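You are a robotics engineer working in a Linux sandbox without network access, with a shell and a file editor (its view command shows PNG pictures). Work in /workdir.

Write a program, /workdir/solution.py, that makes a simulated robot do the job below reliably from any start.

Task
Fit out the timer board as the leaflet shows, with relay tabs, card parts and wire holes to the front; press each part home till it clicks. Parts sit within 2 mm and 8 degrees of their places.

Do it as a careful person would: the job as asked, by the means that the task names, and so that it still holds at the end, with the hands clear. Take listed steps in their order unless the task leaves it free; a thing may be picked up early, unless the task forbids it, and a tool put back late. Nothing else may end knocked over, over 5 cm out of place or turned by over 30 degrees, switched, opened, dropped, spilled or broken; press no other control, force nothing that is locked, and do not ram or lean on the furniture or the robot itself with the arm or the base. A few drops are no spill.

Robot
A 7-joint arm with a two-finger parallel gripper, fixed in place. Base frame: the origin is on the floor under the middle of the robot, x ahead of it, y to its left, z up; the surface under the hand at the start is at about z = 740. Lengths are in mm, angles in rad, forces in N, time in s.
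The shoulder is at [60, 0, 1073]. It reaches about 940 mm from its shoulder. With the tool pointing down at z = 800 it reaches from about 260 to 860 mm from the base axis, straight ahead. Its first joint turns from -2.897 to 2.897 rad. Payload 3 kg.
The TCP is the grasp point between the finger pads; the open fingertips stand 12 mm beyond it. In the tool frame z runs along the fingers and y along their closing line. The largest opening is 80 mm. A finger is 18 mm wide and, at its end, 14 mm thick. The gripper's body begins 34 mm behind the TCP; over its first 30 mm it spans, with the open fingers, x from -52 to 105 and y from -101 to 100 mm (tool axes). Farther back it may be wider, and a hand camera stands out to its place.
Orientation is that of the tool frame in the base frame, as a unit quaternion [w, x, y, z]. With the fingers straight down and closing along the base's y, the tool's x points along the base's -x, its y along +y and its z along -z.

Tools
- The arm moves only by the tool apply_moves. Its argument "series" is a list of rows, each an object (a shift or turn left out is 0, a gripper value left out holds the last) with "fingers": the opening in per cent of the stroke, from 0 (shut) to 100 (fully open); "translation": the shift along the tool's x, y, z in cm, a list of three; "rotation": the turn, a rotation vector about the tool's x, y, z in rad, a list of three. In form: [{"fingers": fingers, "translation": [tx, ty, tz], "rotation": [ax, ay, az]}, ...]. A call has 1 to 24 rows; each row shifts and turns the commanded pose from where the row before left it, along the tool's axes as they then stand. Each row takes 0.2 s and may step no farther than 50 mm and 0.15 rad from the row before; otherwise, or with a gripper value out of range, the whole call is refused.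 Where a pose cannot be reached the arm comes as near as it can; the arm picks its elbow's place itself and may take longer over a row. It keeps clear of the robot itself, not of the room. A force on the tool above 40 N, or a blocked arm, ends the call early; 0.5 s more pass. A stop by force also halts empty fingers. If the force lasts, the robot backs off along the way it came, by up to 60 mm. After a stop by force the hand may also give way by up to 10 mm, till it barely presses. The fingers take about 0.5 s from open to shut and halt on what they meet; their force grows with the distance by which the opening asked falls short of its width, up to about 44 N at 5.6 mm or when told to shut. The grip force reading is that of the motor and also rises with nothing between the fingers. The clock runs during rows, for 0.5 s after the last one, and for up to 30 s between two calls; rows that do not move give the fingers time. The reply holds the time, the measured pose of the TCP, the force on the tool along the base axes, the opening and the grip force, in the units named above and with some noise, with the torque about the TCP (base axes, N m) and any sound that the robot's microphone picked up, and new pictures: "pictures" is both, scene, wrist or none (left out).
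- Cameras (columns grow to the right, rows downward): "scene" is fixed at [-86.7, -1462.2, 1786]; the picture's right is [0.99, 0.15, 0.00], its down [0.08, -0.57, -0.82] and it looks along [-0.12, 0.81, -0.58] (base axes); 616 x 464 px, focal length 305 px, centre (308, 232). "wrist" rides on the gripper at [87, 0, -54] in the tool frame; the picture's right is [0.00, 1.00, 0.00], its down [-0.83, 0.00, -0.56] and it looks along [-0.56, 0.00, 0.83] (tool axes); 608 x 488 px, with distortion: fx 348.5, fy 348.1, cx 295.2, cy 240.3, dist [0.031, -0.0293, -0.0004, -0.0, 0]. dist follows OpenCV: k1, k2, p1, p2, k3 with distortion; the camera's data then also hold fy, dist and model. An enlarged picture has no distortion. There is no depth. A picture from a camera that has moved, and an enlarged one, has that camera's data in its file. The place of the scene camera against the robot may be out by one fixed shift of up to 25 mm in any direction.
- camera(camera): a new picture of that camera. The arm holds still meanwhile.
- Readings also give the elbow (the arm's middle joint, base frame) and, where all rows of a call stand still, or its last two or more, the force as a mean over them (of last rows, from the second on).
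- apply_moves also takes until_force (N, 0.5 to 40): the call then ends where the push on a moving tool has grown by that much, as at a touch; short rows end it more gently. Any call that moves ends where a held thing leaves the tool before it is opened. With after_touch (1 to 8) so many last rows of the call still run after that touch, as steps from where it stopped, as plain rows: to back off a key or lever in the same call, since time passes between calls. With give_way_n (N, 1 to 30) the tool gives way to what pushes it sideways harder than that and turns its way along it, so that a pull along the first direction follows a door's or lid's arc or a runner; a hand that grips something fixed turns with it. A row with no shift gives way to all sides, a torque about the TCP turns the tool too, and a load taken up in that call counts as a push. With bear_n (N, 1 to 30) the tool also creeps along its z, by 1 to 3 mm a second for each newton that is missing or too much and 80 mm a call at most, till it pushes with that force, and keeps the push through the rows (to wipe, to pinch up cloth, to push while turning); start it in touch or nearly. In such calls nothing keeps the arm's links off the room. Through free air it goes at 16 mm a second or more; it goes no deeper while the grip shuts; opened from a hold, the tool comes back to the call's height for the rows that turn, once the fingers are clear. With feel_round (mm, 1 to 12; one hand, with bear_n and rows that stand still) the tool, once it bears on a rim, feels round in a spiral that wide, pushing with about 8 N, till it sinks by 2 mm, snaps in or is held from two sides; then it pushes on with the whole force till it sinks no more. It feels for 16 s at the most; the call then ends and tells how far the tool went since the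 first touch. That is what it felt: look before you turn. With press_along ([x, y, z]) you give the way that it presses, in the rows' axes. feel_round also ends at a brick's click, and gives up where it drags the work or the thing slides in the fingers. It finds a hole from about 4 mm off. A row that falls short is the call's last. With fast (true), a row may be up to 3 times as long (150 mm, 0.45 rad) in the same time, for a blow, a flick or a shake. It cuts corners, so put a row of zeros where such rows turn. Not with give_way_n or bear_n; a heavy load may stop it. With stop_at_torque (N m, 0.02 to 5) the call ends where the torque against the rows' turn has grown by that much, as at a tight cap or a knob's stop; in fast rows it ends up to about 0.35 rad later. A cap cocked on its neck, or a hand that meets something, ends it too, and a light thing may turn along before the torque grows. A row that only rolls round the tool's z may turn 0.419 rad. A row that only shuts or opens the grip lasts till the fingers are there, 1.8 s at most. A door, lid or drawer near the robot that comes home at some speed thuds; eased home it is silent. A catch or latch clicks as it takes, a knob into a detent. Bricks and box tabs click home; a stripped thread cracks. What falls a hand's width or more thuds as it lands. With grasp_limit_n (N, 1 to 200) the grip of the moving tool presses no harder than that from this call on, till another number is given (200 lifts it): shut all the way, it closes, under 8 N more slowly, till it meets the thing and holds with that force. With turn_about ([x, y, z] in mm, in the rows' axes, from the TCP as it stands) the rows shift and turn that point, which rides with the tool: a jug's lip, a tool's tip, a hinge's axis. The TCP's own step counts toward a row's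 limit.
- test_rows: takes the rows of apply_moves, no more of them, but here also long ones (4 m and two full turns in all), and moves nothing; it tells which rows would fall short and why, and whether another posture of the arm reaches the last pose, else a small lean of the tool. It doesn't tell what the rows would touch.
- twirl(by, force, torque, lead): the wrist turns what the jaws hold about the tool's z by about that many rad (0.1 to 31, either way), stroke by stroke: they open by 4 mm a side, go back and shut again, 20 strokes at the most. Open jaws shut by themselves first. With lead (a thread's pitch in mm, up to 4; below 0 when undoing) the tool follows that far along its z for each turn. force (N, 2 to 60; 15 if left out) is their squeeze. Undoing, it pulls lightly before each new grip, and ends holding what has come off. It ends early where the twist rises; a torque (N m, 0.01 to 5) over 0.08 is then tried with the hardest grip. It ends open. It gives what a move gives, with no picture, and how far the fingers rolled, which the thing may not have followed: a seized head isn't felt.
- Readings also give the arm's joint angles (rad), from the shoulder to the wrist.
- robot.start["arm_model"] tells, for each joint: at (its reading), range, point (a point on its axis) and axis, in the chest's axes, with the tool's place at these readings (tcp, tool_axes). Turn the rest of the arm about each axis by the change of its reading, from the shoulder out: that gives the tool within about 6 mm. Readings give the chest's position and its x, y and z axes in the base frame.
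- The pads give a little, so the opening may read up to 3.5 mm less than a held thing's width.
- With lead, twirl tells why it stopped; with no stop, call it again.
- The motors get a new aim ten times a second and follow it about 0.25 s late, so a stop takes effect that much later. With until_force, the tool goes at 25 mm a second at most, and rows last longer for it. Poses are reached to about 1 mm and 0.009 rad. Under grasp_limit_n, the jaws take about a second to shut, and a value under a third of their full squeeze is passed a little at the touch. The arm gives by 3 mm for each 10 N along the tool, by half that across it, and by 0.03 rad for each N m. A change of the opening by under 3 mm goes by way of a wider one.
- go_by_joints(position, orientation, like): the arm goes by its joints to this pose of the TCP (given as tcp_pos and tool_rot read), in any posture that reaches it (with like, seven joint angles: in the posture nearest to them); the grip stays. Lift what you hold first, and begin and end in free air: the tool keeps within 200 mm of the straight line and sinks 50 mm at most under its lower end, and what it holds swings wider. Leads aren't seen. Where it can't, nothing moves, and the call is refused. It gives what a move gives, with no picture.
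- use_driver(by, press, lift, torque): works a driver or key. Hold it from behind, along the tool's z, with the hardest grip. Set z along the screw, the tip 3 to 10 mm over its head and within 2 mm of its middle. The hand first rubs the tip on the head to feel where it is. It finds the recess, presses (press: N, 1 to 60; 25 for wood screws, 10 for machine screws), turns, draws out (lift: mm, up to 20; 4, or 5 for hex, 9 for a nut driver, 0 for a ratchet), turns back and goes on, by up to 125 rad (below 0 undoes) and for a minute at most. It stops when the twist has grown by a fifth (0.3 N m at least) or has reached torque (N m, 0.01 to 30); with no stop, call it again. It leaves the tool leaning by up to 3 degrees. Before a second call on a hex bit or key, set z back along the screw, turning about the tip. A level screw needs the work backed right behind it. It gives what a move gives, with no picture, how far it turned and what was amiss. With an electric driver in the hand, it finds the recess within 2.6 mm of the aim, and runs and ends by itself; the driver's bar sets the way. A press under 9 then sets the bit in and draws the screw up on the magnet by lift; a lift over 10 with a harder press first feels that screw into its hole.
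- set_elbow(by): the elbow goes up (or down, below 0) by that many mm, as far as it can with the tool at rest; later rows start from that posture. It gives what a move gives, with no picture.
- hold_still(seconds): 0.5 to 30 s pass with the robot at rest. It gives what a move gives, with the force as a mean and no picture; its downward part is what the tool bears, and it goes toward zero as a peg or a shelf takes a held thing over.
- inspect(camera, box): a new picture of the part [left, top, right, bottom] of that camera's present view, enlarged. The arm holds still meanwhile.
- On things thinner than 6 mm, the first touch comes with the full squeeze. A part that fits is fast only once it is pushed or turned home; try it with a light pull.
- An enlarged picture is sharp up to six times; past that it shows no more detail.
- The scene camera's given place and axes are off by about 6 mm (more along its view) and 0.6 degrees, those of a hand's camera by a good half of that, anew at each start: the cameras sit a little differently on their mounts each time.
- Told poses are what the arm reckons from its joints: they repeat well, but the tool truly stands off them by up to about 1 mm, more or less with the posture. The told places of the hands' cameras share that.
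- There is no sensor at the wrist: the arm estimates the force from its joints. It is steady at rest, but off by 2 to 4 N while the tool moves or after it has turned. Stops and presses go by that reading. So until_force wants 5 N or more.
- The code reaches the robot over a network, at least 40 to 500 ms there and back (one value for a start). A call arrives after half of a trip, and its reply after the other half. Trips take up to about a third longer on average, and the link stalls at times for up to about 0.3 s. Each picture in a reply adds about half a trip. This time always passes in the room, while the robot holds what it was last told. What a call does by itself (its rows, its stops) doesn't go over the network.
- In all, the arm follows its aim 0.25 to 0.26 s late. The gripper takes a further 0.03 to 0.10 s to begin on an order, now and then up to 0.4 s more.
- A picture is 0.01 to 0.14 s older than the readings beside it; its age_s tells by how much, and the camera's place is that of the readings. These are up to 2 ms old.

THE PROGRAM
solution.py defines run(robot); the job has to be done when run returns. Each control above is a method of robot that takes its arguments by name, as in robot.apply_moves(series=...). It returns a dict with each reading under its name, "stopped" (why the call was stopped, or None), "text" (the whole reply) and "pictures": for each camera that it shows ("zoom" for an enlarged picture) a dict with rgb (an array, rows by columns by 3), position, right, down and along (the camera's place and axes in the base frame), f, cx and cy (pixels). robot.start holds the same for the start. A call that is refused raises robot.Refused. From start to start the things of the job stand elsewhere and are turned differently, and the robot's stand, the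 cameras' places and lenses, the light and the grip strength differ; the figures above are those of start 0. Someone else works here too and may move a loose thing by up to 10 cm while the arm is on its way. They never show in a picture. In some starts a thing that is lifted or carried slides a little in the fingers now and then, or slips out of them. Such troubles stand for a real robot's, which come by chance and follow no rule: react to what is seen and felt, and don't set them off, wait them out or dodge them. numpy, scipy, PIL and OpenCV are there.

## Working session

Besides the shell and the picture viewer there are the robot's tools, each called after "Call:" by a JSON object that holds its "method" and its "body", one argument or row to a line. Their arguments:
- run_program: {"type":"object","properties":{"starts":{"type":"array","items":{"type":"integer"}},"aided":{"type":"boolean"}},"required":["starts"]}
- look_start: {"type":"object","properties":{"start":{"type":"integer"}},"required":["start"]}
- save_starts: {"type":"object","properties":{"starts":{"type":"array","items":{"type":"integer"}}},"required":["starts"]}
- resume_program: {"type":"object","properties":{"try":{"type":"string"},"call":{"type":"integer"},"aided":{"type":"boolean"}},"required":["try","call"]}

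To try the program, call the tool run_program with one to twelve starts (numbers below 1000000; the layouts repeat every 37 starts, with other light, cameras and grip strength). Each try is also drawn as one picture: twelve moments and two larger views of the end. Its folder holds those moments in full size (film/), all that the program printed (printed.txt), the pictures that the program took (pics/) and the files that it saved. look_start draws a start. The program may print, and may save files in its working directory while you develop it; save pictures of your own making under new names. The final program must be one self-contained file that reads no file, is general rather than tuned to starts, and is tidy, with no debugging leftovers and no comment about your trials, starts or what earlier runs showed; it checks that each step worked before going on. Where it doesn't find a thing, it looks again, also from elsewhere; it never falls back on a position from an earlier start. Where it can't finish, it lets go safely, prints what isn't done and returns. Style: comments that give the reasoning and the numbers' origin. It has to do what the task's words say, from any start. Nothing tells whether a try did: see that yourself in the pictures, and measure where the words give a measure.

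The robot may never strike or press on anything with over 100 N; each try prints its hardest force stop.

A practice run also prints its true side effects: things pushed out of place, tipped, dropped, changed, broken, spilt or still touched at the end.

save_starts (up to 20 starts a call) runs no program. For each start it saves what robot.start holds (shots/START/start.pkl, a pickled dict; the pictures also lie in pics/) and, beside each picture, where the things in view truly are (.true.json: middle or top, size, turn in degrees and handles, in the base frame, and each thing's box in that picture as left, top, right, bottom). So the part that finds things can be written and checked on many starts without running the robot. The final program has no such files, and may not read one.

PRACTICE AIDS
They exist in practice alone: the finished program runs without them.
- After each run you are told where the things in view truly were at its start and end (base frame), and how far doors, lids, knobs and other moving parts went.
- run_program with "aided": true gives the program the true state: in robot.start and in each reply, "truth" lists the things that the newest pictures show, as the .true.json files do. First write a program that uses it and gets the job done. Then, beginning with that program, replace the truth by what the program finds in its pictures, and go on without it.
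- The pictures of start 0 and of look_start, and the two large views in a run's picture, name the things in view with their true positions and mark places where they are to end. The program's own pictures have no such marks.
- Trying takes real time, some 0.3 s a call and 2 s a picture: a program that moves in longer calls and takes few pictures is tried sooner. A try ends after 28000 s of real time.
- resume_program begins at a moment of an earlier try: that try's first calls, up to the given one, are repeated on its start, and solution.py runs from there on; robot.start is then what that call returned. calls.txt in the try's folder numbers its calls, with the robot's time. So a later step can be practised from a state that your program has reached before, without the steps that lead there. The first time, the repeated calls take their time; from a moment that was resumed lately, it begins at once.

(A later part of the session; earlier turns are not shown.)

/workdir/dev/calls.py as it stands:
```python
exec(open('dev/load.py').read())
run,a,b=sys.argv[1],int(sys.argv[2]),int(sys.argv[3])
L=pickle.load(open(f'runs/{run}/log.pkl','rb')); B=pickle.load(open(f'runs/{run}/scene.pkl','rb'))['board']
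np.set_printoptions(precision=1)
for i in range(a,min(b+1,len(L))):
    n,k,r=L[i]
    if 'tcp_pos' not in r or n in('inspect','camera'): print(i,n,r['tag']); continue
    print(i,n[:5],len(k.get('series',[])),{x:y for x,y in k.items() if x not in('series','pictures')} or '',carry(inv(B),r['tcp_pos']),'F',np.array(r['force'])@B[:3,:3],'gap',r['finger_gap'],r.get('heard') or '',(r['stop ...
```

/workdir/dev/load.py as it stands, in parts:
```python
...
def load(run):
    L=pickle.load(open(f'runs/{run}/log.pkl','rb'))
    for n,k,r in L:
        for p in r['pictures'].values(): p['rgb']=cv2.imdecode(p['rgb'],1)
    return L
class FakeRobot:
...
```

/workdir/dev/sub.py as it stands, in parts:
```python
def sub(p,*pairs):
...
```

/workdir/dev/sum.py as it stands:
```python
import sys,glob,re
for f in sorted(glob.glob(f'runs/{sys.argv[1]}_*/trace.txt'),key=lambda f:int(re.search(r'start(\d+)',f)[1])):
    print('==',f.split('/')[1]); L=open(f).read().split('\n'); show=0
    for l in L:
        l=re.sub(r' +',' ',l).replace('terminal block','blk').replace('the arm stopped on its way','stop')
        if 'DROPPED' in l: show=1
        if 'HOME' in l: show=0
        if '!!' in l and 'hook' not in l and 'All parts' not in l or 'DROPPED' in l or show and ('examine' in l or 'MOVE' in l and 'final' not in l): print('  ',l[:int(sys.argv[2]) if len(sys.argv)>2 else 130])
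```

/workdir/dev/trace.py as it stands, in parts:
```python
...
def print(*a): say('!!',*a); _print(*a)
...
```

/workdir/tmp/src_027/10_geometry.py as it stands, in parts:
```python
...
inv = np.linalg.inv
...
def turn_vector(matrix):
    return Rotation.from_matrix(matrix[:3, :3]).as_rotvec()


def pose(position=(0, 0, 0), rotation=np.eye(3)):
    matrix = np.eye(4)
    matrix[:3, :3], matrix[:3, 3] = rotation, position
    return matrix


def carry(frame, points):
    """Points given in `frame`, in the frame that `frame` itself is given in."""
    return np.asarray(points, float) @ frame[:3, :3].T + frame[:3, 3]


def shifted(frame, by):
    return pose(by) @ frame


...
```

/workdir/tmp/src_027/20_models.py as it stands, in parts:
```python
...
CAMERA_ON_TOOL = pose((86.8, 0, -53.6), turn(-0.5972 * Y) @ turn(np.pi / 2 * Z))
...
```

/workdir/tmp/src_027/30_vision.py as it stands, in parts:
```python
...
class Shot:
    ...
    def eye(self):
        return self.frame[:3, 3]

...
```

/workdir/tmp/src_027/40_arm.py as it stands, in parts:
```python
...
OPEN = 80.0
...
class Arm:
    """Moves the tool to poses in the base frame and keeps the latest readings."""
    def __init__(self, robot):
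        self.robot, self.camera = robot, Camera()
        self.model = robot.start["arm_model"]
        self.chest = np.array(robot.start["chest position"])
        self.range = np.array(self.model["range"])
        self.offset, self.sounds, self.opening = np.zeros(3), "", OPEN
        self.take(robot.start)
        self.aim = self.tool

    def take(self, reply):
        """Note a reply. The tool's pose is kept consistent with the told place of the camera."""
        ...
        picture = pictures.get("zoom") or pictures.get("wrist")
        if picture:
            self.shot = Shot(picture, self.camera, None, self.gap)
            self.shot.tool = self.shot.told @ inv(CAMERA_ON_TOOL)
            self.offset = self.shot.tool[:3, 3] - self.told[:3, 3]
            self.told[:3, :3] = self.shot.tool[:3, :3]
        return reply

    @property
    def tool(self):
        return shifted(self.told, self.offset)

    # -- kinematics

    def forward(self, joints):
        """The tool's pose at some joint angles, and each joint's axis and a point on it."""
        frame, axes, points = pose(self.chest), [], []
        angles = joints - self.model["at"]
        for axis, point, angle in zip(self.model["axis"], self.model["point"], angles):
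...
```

```bash
cd /workdir && ./py dev/calls.py 028_start61 200 217 | cut -c1-170; echo; ./py dev/calls.py 028_start61 294 310 | cut -c1-170; echo; cat > /tmp/f.py <<'EOF'
exec(open('dev/load.py').read())
import glob,re
np.set_printoptions(precision=1)
for run in sorted(glob.glob('runs/028_*')+glob.glob('runs/024_*')):
    L=pickle.load(open(run+'/log.pkl','rb')); B=pickle.load(open(run+'/scene.pkl','rb'))['board']
    out=[]
    for i,(n,k,r) in enumerate(L):
        if k.get('until_force') in (21,30,36) and 7.5<r['finger_gap']<9.6:
            p=carry(inv(B),r['tcp_pos']); F=np.array(r['force'])@B[:3,:3]
            out.append(f"{k['until_force']}:{p[0]-70:.1f},{p[2]:.1f},F{F[2]:.0f}{'*' if r.get('heard') else ''}")
            g=r['grip_force']
    print(run[5:],g,' '.join(out))
EOF
./py /tmp/f.py | cut -c1-200
```

```text
200 inspect hand fuse
201 camera press
202 apply 1  [ 68.9 -13.4  51.7] F [ 0.7 -0.1  0.3] gap 8.7  
203 apply 1  [ 67.9 -13.3  51.3] F [ 1.  -0.1 -0.3] gap 8.7  
204 apply 1  [ 68.  -13.3  51.3] F [ 1.   0.  -0.3] gap 8.7  
205 apply 1  [ 69.2 -12.6  51.3] F [0.5 0.4 0. ] gap 8.7  
206 apply 21 {'until_force': 21} [ 67.7 -13.2  43.8] F [-1.2 -2.5  3.2] gap 8.7  stopped in row 15: the force on the tool changed by as much as was ask
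207 apply 19 {'until_force': 30} [ 67.8 -13.1  43.7] F [-2.7 -5.5  4.3] gap 8.7  stopped in row 13: the force on the tool changed by as much as was ask
208 apply 2  [ 67.7 -13.2  43.7] F [-3.2 -5.1  4.2] gap 8.7  
209 apply 6  [ 68.9 -12.7  59.5] F [-1.2 -0.2 -1.3] gap 8.7  
210 apply 6  [ 68.7 -12.1  59.8] F [ 0.4 -1.8 -1.3] gap 8.7  
211 inspect hand fuse
212 camera press
213 apply 1  [ 68.6 -13.2  51.4] F [-0.7 -1.8 -1.5] gap 8.7  
214 apply 1  [ 68.9 -13.3  51.4] F [-0.8 -1.4 -1.2] gap 8.7  
215 apply 21 {'until_force': 21} [ 67.7 -13.3  43.8] F [-1.4 -1.1  2.5] gap 8.7  stopped in row 15: the force on the tool changed by as much as was ask
216 apply 19 {'until_force': 36} [ 67.7 -13.2  43.9] F [-0.8 -4.5  5.2] gap 8.7  stopped in row 16: the force on the tool passed its limit at 41 N (the
217 apply 2  [ 67.7 -13.3  43.9] F [0.3 2.5 0.8] gap 8.7  

294 camera press
295 apply 1  [ 67.4 -13.6  54.3] F [-4.   1.5  5.3] gap 8.7  
296 apply 1  [ 67.5 -12.8  53.9] F [-3.8  2.   4.5] gap 8.7  
297 apply 1  [ 67.5 -12.9  53.6] F [-3.6  1.5  4.7] gap 8.7  
298 apply 1  [ 67.2 -13.9  54.6] F [-3.6  2.5  4.9] gap 8.7  
299 apply 21 {'until_force': 21} [ 67.3 -13.3  43.7] F [-0.1 -0.5  0.9] gap 8.7  stopped in row 18: the force on the tool changed by as much as was ask
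300 apply 19 {'until_force': 30} [ 67.3 -13.3  43.7] F [ 0.1 -2.3  4. ] gap 8.7  stopped in row 13: the force on the tool changed by as much as was ask
301 apply 2  [ 67.3 -13.3  43.7] F [ 0.2 -2.2  3.8] gap 8.7  
302 apply 7  [ 67.5 -13.5  61.8] F [ 0.1 -0.6 -1.2] gap 8.7  
303 apply 6  [ 67.3 -12.6  62.3] F [-0.1  0.2 -0.1] gap 8.7  
304 inspect hand fuse
305 camera press
306 apply 1  [ 68.2 -14.   52.5] F [-1.  -1.1  0.3] gap 8.7  
307 apply 1  [ 68.4 -12.8  53.1] F [-0.3 -0.4  0.5] gap 8.7  
308 apply 1  [ 67.9 -13.1  53.3] F [-0.5  0.1 -0.1] gap 8.7  
309 apply 21 {'until_force': 21} [ 68.  -13.3  41.2] F [ 1.  -0.3  1.4] gap 8.7 snap stopped in row 20: the force on the tool changed by as much as was ask
310 apply 2  [ 68.  -13.3  41.2] F [ 1.2 -0.4  0.9] gap 8.7  

024_start37 21.3 21:1.0,32.5,F0*
024_start38 30.3 21:0.9,35.7,F4* 21:0.4,35.8,F1*
024_start39 23.0 21:1.3,33.8,F1* 21:0.6,33.7,F1*
024_start40 39.0 21:0.5,34.9,F0* 21:-0.1,34.8,F1*
024_start41 33.0 21:-0.6,34.2,F1* 21:-1.5,35.1,F2*
024_start42 33.0 21:-1.2,35.6,F2* 21:-0.3,35.3,F1*
024_start43 32.7 21:-1.0,37.6,F4* 21:-1.0,36.9,F1*
024_start44 24.0 21:0.1,34.3,F0* 21:0.4,35.6,F3*
024_start45 28.6 21:0.9,36.7,F2* 21:0.7,36.5,F1*
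024_start46 23.1 21:0.5,34.6,F3* 21:-0.4,33.8,F1*
024_start47 24.0 21:0.9,32.7,F2* 21:-0.1,33.3,F-1*
024_start48 26.7 21:1.0,33.7,F1* 21:0.7,37.6,F2*
028_start61 41.1 21:-2.3,43.8,F3 30:-2.2,43.7,F4 21:-2.3,43.8,F2 36:-2.3,43.9,F5 21:2.1,43.6,F2 30:2.1,43.5,F2 21:2.1,43.4,F1 36:2.1,43.5,F6 21:-2.7,43.7,F1 30:-2.7,43.7,F4 21:-2.0,41.2,F1* 21:-2.3,43
028_start63 37.2 21:-0.9,34.9,F1* 21:-1.2,34.6,F2*
028_start64 20.5 21:-0.4,35.0,F2* 21:0.9,35.3,F1*
028_start65 25.1 21:-0.9,34.5,F2* 21:-1.1,37.7,F2*
028_start66 39.4 21:-0.6,35.7,F3* 21:-0.6,35.5,F4*
028_start67 30.1 21:-0.9,34.7,F2* 21:-1.1,34.6,F2*
028_start68 41.1 21:-0.2,35.1,F1* 21:0.5,35.1,F3*
028_start69 31.9 21:-0.4,34.9,F2* 21:-0.8,37.7,F1*
028_start70 33.7 21:-0.5,36.1,F1* 21:-1.0,36.9,F2*
028_start71 19.8 21:0.6,34.9,F1* 21:0.9,36.9,F2*
028_start72 45.2 21:0.7,36.2,F3* 21:-0.3,37.9,F2*
028_start73 26.9 21:-0.2,34.6,F2* 21:1.0,36.8,F1*
```

```bash
cd /workdir && cat > /tmp/f.py <<'EOF'
exec(open('dev/load.py').read())
import glob,re
np.set_printoptions(precision=1)
for run in sorted(glob.glob('runs/028_*')+glob.glob('runs/024_*')):
    L=pickle.load(open(run+'/log.pkl','rb')); S=pickle.load(open(run+'/scene.pkl','rb'))
    d=[]
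    for i,(n,k,r) in enumerate(L[:60]):
        p=(r.get('pictures') or {}).get('wrist')
        if p and 'tcp_pos' in r:
            w,*v=r['tool_rot']; T=pose(r['tcp_pos'],Rotation.from_quat([*v,w]).as_matrix())
            d.append(carry(inv(T),p['position'])-CAMERA_ON_TOOL[:3,3])
    dz=[float(x) for x in re.findall(r'dz (-?[\d.]+)',open(run+'/trace.txt').read())]
    M=S['camera']['mount']
    print(run[5:],np.mean(d,0),'mount',M[:3,3],np.degrees(turn_vector(M)),f"lens {S['camera']['lens']:.4f} z {S['board'][2,3]:.1f} dz {np.median(dz):.1f}")
EOF
./py /tmp/f.py | cut -c1-200; ./py dev/calls.py 028_start61 185 199 | cut -c1-150
```

```text
024_start37 [-0.5  0.2  0. ] mount [ 2.2 -0.3 -6.3] [-0.1  0.1  0. ] lens 1.0014 z 740.0 dz 0.2
024_start38 [-0.2  0.5  0.2] mount [ 0.5  5.2 -5.4] [ 0.   0.  -0.4] lens 1.0005 z 740.0 dz 0.8
024_start39 [-0.2  0.6 -0.1] mount [-0.6 -1.7  4.9] [-0.2  0.2 -0.1] lens 1.0025 z 739.7 dz 0.2
024_start40 [-0.1  0.6 -0. ] mount [-0.1 -0.5  0.4] [-0.2 -0.2  0.1] lens 1.0020 z 740.0 dz 0.6
024_start41 [-0.1 -0.5  0.1] mount [-3.3 -2.1  0.5] [-0.1 -0.1 -0.1] lens 1.0015 z 739.4 dz 0.3
024_start42 [-0.4 -0.5 -0.1] mount [ 0.2  1.2 -5. ] [-0.4 -0.1 -0.2] lens 1.0021 z 740.3 dz 0.5
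024_start43 [ 0.1 -0.5  0.1] mount [-1.8  1.3  1.8] [0.2 0.4 0.3] lens 1.0016 z 739.5 dz 0.6
024_start44 [-0.7  0.1 -0.1] mount [ 1.2 -4.1  4.6] [0.1 0.6 0. ] lens 1.0004 z 740.1 dz 0.1
024_start45 [-0.1  0.4  0. ] mount [-0.4 -2.8  1. ] [-0.1  0.   0.3] lens 1.0032 z 740.0 dz 0.4
024_start46 [0.4 0.  0.1] mount [-4.4 -0.6 -5.7] [0.2 0.7 0.1] lens 1.0043 z 739.0 dz 0.7
024_start47 [-0.9  0.1  0.3] mount [-2.3  0.3 -9. ] [-0.   0.6  0. ] lens 0.9994 z 739.6 dz 0.7
024_start48 [-0.   0.5  0. ] mount [ 6.4 -0.9 -6.5] [-0.1  0.2  0.2] lens 1.0033 z 740.1 dz 0.4
028_start61 [-1.5 -0.   3. ] mount [ -0.1  -0.3 -11.7] [ 0.2  0.1 -0.1] lens 0.9997 z 740.0 dz 3.3
028_start63 [-0.  -0.2  0.1] mount [-0.7 -0.4 -5.8] [-0.1  0.3  0.1] lens 1.0035 z 739.5 dz 0.7
028_start64 [-0.5  0.5 -0. ] mount [ 1.8 -0.8 -1.6] [-0.2 -0.2  0.1] lens 1.0040 z 739.9 dz 0.6
028_start65 [-0.4 -0.4 -0.1] mount [ 0.5 -0.4 -0.1] [-0.2  0.1 -0.3] lens 0.9997 z 740.1 dz 0.2
028_start66 [-0.6 -0.3 -0.1] mount [ 3.2 -1.2 -5.2] [ 0.  -0.  -0.4] lens 1.0015 z 740.0 dz 0.4
028_start67 [-0.5 -0.5 -0.1] mount [1.3 2.4 9.1] [0.3 0.6 0.2] lens 1.0031 z 740.2 dz 0.6
028_start68 [ 0.2 -0.4  0.1] mount [ 0.9 -0.4  0.4] [-0.  -0.1 -0.3] lens 1.0027 z 739.6 dz 0.8
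028_start69 [-0.  -0.5 -0. ] mount [-3.5  1.2 -0.2] [ 0.1 -0.5 -0.2] lens 1.0007 z 739.6 dz 0.2
028_start70 [-0.5 -0.2 -0.1] mount [-5.  -2.1  3.6] [-0.1  0.1  0.3] lens 1.0025 z 740.0 dz 0.2
028_start71 [-0.5  0.4  0. ] mount [ 2.7  0.5 -1.9] [-0.3 -0.3 -0.2] lens 1.0022 z 739.4 dz 0.2
028_start72 [-0.7  0.3 -0.1] mount [-1.   1.3 -8.4] [-0.  -0.1  0.3] lens 1.0003 z 740.1 dz 0.4
028_start73 [ 0.2  0.4 -0. ] mount [ 2.3  2.7 -0.9] [-0.4 -0.4 -0.2] lens 0.9988 z 740.4 dz 0.0
185 apply 24  [206.5  16.8  99.4] F [-4.5  0.3  3.9] gap 16.3  
186 apply 6  [234.3  11.3  55.6] F [-4.2  0.6  5. ] gap 16.3  
187 inspect pick fuse
188 apply 1  [229.8  12.3  45.9] F [-3.6  2.3  4.3] gap 16.3  
189 apply 1  [229.8  12.8  46. ] F [-5.1  1.1  4.3] gap 16.3  
190 apply 1  [228.3  13.1  46.4] F [-5.1  0.8  4.6] gap 16.3  
191 apply 1  [229.3  12.9  46.4] F [-5.   1.4  4.4] gap 16.3  
192 apply 8 {'until_force': 8} [229.1  13.1  27.8] F [-1.  -1.3  4.7] gap 16.3  
193 apply 1  [229.1  13.2  27.8] F [-1.5 -2.2  6.2] gap 16.3  
194 apply 1  [229.2  13.   27.8] F [-0.8  0.3  6.4] gap 16.3  
195 apply 1  [229.3  13.1  27.8] F [-1.4 -0.7  6.8] gap 16.3  
196 apply 1  [229.2  13.1  27.7] F [-1.4 -1.7  9.3] gap 16.3  
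197 apply 1  [229.4  13.1  27.8] F [-1.4 -0.9  9.7] gap 8.7  
198 apply 6 {'until_force': 25} [229.3  11.9  42.5] F [-0.8 -0.9 -0.8] gap 8.7  
199 apply 14  [ 70.6 -13.9  60.8] F [ 0.2 -0.9  0. ] gap 8.7  
```

```bash
cd /workdir && cat > /tmp/f.py <<'EOF'
exec(open('dev/load.py').read())
import glob,re
np.set_printoptions(precision=2,suppress=True)
for run in ['runs/028_start61']+sorted(glob.glob('runs/028_*'))[1:6]+['runs/024_start47','runs/024_start46']:
    L=pickle.load(open(run+'/log.pkl','rb'))
    A=[];b=[];last=None;rv=[];first_=None
    for i,(n,k,r) in enumerate(L):
        ps=r.get('pictures') or {}; p=ps.get('zoom') or ps.get('wrist')
        if 'tcp_pos' in r: last=r
        if p:
            axes=Rotation.from_matrix(np.stack([p['right'],p['down'],p['along']],1)).as_matrix(); R=axes@CAMERA_ON_TOOL[:3,:3].T
            w,*v=last['tool_rot']; T=pose(last['tcp_pos'],Rotation.from_quat([*v,w]).as_matrix())
            e=np.array(p['position'])-T[:3,3]-R@CAMERA_ON_TOOL[:3,3]
            if first_ is None: first_=(R.T@e, 'tcp_pos' in r)
            A.append(np.c_[R,np.eye(3)]); b.append(e); rv.append(turn_vector(inv(T[:3,:3])@R))
    A=np.vstack(A); b=np.concatenate(b); x=np.linalg.lstsq(A,b,rcond=None)[0]
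    print(run[5:],'tool',x[:3],'base',x[3:],'res',np.std((A@x-b).reshape(-1,3),0),'rot',np.degrees(np.mean(rv,0)),np.degrees(np.std(rv,0)),'first',first_[0])
import os
for f in sorted(glob.glob('shots/*/start.pkl'),key=lambda f:int(f.split('/')[1]))[:40]:
    r=pickle.load(open(f,'rb')); p=r['pictures']['wrist']; w,*v=r['tool_rot']; T=pose(r['tcp_pos'],Rotation.from_quat([*v,w]).as_matrix())
    print(f.split('/')[1],(carry(inv(T),p['position'])-CAMERA_ON_TOOL[:3,3]).round(1),end='; ')
EOF
./py /tmp/f.py | cut -c1-1500
```

```text
028_start61 tool [-2.13 -0.07  3.2 ] base [-0.62 -0.56  0.33] res [0.18 0.18 0.17] rot [0.01 0.01 0.03] [0.05 0.06 0.05] first [-1.62 -0.53  2.9 ]
028_start63 tool [-0.22  0.06  0.03] base [ 0.02 -0.67 -0.01] res [0.18 0.17 0.25] rot [-0.01  0.05 -0.03] [0.11 0.09 0.06] first [-0.27 -0.37  0.35]
028_start64 tool [-0.16  0.01  0.05] base [-0.03  0.71  0.12] res [0.14 0.21 0.19] rot [-0.   -0.01  0.  ] [0.05 0.05 0.05] first [0.17 0.71 0.01]
028_start65 tool [-0.24 -0.01 -0.  ] base [ 0.6  -0.28  0.  ] res [0.18 0.13 0.18] rot [0.   0.02 0.04] [0.05 0.06 0.08] first [-0.72 -0.38 -0.14]
028_start66 tool [-0.14  0.   -0.06] base [ 0.84 -0.3   0.03] res [0.15 0.17 0.17] rot [-0.   -0.03  0.02] [0.06 0.06 0.08] first [-0.65 -0.43 -0.18]
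028_start67 tool [-0.15  0.05 -0.09] base [ 0.85 -0.23 -0.04] res [0.16 0.17 0.26] rot [ 0.01  0.01 -0.03] [0.1  0.13 0.09] first [-0.7  -0.12 -0.27]
024_start47 tool [-0.46 -0.05  0.56] base [0.47 0.39 0.16] res [0.18 0.18 0.17] rot [0.02 0.03 0.03] [0.07 0.08 0.09] first [-1.    0.35  0.41]
024_start46 tool [-0.18 -0.02 -0.  ] base [-0.6  -0.6   0.04] res [0.17 0.18 0.19] rot [-0.    0.01  0.03] [0.06 0.06 0.07] first [ 0.4  -0.61 -0.14]
0 [ 0.2 -0.2 -0.1]; 1 [ 0.1 -0.6  0.1]; 2 [-0.2  0.4  0.2]; 3 [ 0.  -0.4  0.2]; 4 [ 0.1  0.  -0. ]; 5 [ 0.7 -0.6  0.9]; 6 [-0.6  0.3 -0.3]; 7 [ 0.4 -0.4  0. ]; 8 [ 0.3  0.3 -0. ]; 9 [-0.   0.5  0. ]; 10 [-0.8  0.6 -0.1]; 11 [-1.1 -0.4  0. ]; 12 [-0.2 -0.8 -0. ]; 13 [ 0.5  0.2 -0.1]; 14 [ 0.3 -0.5  0.2]; 15 [ 0.  -0.6  0.1]; 16 [ 0.5  0.  -0.3]; 17 [0.3 0.1 0.1]; 18 [-0.5  0.7  0.1]; 19 [-0.3 -0.3  0.1]; 20 [ 0.4  0.  -0.1]; 21 [-0.  -0.5  0. ]; 22 [ 0.4  0.1 -0.1]; 23 [ 0.6 -0.3  0.1]; 24 [-0.7 -0.2  0. ]; 25 [-0.8 -0.3  0.2]; 26 [-0.9  0.2 -0.1]; 27 [0.3 0.7 0. ]; 28 [ 0.2 -0.2  0. ]; 29 [ 0.5  0.2 -0.1]; 30 [-1.  -0.5 -0.1]; 31 [-0.7  0.5 -0.1]; 32 [-0.3  0.4  0.2]; 33 [ 0.6 -0.4 -0. ]; 34 [ 0.4 -0.2  0.1]; 35 [ 0.2  0.1 -0.1]; 36 [-0.7  0.2  0. ]; 
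```

```bash
cd /workdir && sed -n 1,36p src/40_arm.py && grep -n CAMERA_ON_TOOL src/*.py dev/*.py | cut -c1-150
```

```text
# ---------------------------------------------------------------------------------------------
# The arm
# ---------------------------------------------------------------------------------------------
TOOL_DOWN = np.diag([-1.0, 1.0, -1.0])
OPEN = 80.0
EMPTY = 0.4                             # an opening less than even a card leaves between the pads
BENCH_Z = 740.0                         # roughly, from the description; calibration measures it
OUT_OF_REACH = "out of reach"           # a reply's words for a row that fell short


class Trouble(Exception):
    """A step didn't work; whoever catches this looks again and retries."""


def tool_rotation(heading, pitch=0.0):
    """Fingers down, the camera looking towards `heading`; pitch > 0 turns its gaze downward."""
    return turn(heading * Z) @ TOOL_DOWN @ turn(pitch * Y)


def heading_and_lean(tool):
    """A tool's heading, unwrapped as its last joint has to turn, and its lean from upright."""
    lean = swing(-Z, tool[:3, 2])
    heading = heading_of(turn(-lean) @ tool[:3, :3] @ TOOL_DOWN)
    # The last joint allows -2.08 to 3.65 rad from the arm's own direction: 0.79 is the middle.
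    middle = np.arctan2(tool[1, 3], tool[0, 3]) + 0.79
    return middle + wrap(heading - middle), lean


def way_up(tool):
    """The steepest way up along the pads' faces: on it, open fingers pass what is between them."""
    up = Z - tool[2, 1] * tool[:3, 1]
    return up / norm(up)


src/20_models.py:167:CAMERA_ON_TOOL = pose((86.8, 0, -53.6), turn(-0.5972 * Y) @ turn(np.pi / 2 * Z))
src/40_arm.py:60:            self.shot.tool = self.shot.told @ inv(CAMERA_ON_TOOL)
src/40_arm.py:196:        seen = carry(inv(self.tool @ CAMERA_ON_TOOL @ self.camera.mount), point)
src/40_arm.py:210:    return pose(point - rotation @ carry(CAMERA_ON_TOOL, distance * Z), rotation)
src/60_scene.py:205:                        and not obstacles.hide(carry(tool, CAMERA_ON_TOOL[:3, 3]), sight)):
src/70_plan.py:131:                    eye = carry(tool, CAMERA_ON_TOOL[:3, 3]) + 25 * Z
dev/t1.py:3:print(CAMERA_ON_TOOL.round(4))
```

```bash
cd /workdir && ./py dev/sum.py 028 | cut -c1-170 | head -60
```

```text
== 028_start61
   [208] !! fuse: no click, 5.0 mm short
   [217] !! fuse: no click, 5.5 mm short
   [218] !! fuse: it doesn't click home
   [245] !! fuse: no click, 4.5 mm short
   [256] !! fuse: no click, 4.3 mm short
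   [257] !! fuse: it doesn't click home
   [301] !! fuse: no click, 2.8 mm short
   [335] !! fuse: no click, 2.6 mm short
== 028_start63
== 028_start64
   [254] !! yellow relay: it isn't where it was
== 028_start65
   [82] !! heat sink: stop (stopped in row 3: the held thing left the tool; the commanded pose is now the measured one)
== 028_start66
== 028_start67
   [257] !! yellow relay: it isn't where it was
== 028_start68
== 028_start69
== 028_start70
== 028_start71
   [93] !! heat sink: stop (stopped in row 20: the held thing left the tool; the commanded pose is now the measured one)
   [107] !! heat sink: it isn't where it was
   [201] !! push pin: it didn't come up with the hand
== 028_start72
== 028_start73
   [85] !! heat sink: it isn't where it was
```

```bash
cd /workdir && cat > /tmp/e.py <<'EOF'
exec(open('/workdir/dev/sub.py').read())
sub('40_arm.py',
("""        self.offset, self.sounds, self.opening = np.zeros(3), "", OPEN
""","""        self.offset, self.sounds, self.opening = np.zeros(3), "", OPEN
        # The priors for `locate_camera`: a reading's 0.2 mm of noise, over 3 mm and over 0.5 mm.
        self.equations = np.c_[np.diag([0.07] * 3 + [0.4] * 3), np.zeros(6)]
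"""),
("""            self.shot.tool = self.shot.told @ inv(CAMERA_ON_TOOL)
""","""            self.on_tool = self.locate_camera()
            self.shot.tool = self.shot.told @ inv(self.on_tool)
"""),
("""    @property
    def tool(self):
""","""    def locate_camera(self):
        \"\"\"The camera's told place on the tool, which may be some mm off the description.

        That part of its offset from the readings turns with the tool; the rest is fixed and small.
        \"\"\"
        tool = self.shot.told @ inv(CAMERA_ON_TOOL)
        rows = np.c_[tool[:3, :3], np.eye(3), (tool - self.told)[:3, 3]]
        self.equations = np.vstack([self.equations, rows])
        offsets = np.linalg.lstsq(self.equations[:, :6], self.equations[:, 6], rcond=None)[0]
        return shifted(CAMERA_ON_TOOL, offsets[:3])

    @property
    def tool(self):
"""),
("inv(self.tool @ CAMERA_ON_TOOL @ self.camera.mount)","inv(self.tool @ self.on_tool @ self.camera.mount)"))
EOF
python3 /tmp/e.py && ./build && awk 'length>100' src/*.py | wc -l; sed -n 1,40p dev/load.py | cut -c1-160; cat dev/rec.py
```

```text
0
import pickle,json,time,glob,sys
for _f in sorted(glob.glob(__import__('os').environ.get('SRC','src')+'/[1-9]*.py')): exec(compile(open(_f).read(),_f,'exec'))
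np.set_printoptions(suppress=True,linewidth=170,precision=3)
def load(run):
    L=pickle.load(open(f'runs/{run}/log.pkl','rb'))
    for n,k,r in L:
        for p in r['pictures'].values(): p['rgb']=cv2.imdecode(p['rgb'],1)
    return L
class FakeRobot:
    def __init__(s,L): s.start=L[0][2]
def shots_of(L,cam=None):
    a=Arm(FakeRobot(L))
    if cam: a.camera=cam
    out=[]
    for n,k,r in L:
        a.take(r)
        if r['pictures']: a.shot.tag=r['tag']; a.shot.truth=r.get('truth'); out.append(a.shot)
    return a,out
def montage(ims,out,cols=4,w=400,flip=True):
    T=[]
    for im in ims:
        lab=None
        if isinstance(im,tuple): im,lab=im
        im=np.uint8(np.clip(im,0,255))
        im=cv2.resize(im[::-1,::-1,::-1] if flip else im[...,::-1],(w,int(w*488/608)),interpolation=cv2.INTER_AREA)
        if lab: cv2.putText(im,lab,(4,16),0,0.5,(0,255,255),1)
        T.append(im)
    while len(T)%cols: T.append(T[0]*0)
    cv2.imwrite(out,np.vstack([np.hstack(T[i:i+cols]) for i in range(0,len(T),cols)]),[1,90])
def draw(shot,solids,im=None,col=(255,0,255),blockers=()):
    im=np.uint8(shot.rgb.clip(0,255)) if im is None else im
    p,n,t=outline_points(shot,solids,shot.fingers()+list(blockers),4)
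    for u in shot.project(p): cv2.circle(im,tuple(np.int32(u*8)),6,col,-1,cv2.LINE_AA,3)
    return im
import os
def calibrated(run):
    """shots, board with a cached calibration"""
    L=load(run); a,S=shots_of(L); f=f'runs/{run}/cal.pkl'
    sv=[x for x in S if x.tag=='survey'][:3]
    if os.path.exists(f): a.camera.__dict__,board=pickle.load(open(f,'rb'))
import pickle as _pickle, time as _time
class Recorder:
    def __init__(s,robot): s._r=robot; s.start=robot.start; s.Refused=robot.Refused; s.log=[('start',{},s._pack(robot.start))]; s.tag=None
    def _pack(s,r):
        r=dict(r); r['pictures']={k:{**p,'rgb':cv2.imencode('.jpg',np.ascontiguousarray(p['rgb']),[cv2.IMWRITE_JPEG_QUALITY,97,cv2.IMWRITE_JPEG_SAMPLING_FACTOR,cv2.IMWRITE_JPEG_SAMPLING_FACTOR_444])[1]} for k,p in (r.get('pictures') or {}).items() if k!='scene'}
        r['tag']=getattr(s,'__dict__').get('tag'); return r
    def __getattr__(s,n):
        def f(**k):
            r=getattr(s._r,n)(**k); s.log.append((n,k,s._pack(r))); return r
        return f
    def save(s): _pickle.dump(s.log,open('log.pkl','wb'))
```

```bash
cd /workdir && cat > /tmp/f.py <<'EOF'
exec(open('dev/load.py').read())
np.set_printoptions(precision=2,suppress=True)
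for run in ['028_start61','028_start63','028_start66','024_start47','028_start71']:
    L=load(run); a=Arm(FakeRobot(L)); T=[];O=[]
    for n,k,r in L:
        a.take(r)
        if r['pictures']: T.append((a.on_tool-CAMERA_ON_TOOL)[:3,3]); O.append(a.offset)
    T=np.array(T); print(run,T[0],T[10],T[40],T[-1],'range',np.ptp(T[35:],axis=0),'offset',np.mean(O[35:],0),np.std(O[35:],0))
EOF
./py /tmp/f.py
```

```text
028_start61 [-1.57 -0.51  2.81] [-2.14  0.02  3.07] [-2.11 -0.08  3.04] [-2.12 -0.07  3.17] range [0.05 0.03 0.22] offset [-0.64 -0.57  0.21] [0.17 0.18 0.22]
028_start63 [-0.26 -0.35  0.33] [-0.1   0.1   0.19] [-0.24  0.07  0.07] [-0.22  0.07  0.04] range [0.04 0.04 0.12] offset [ 0.03 -0.69  0.02] [0.18 0.16 0.28]
028_start66 [-0.63 -0.42 -0.17] [ 0.06  0.04 -0.34] [-0.11  0.01 -0.21] [-0.13  0.   -0.08] range [0.06 0.04 0.18] offset [ 0.85 -0.31 -0.08] [0.13 0.18 0.2 ]
024_start47 [-0.96  0.34  0.39] [-0.49  0.    0.53] [-0.51 -0.02  0.58] [-0.46 -0.05  0.56] range [0.06 0.04 0.1 ] offset [0.46 0.37 0.17] [0.2  0.19 0.18]
028_start71 [-0.26  0.91  0.05] [-0.03  0.16 -0.11] [-0.22  0.02  0.04] [-0.19  0.02 -0.01] range [0.04 0.02 0.1 ] offset [ 0.    0.61 -0.01] [0.17 0.17 0.22]
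```

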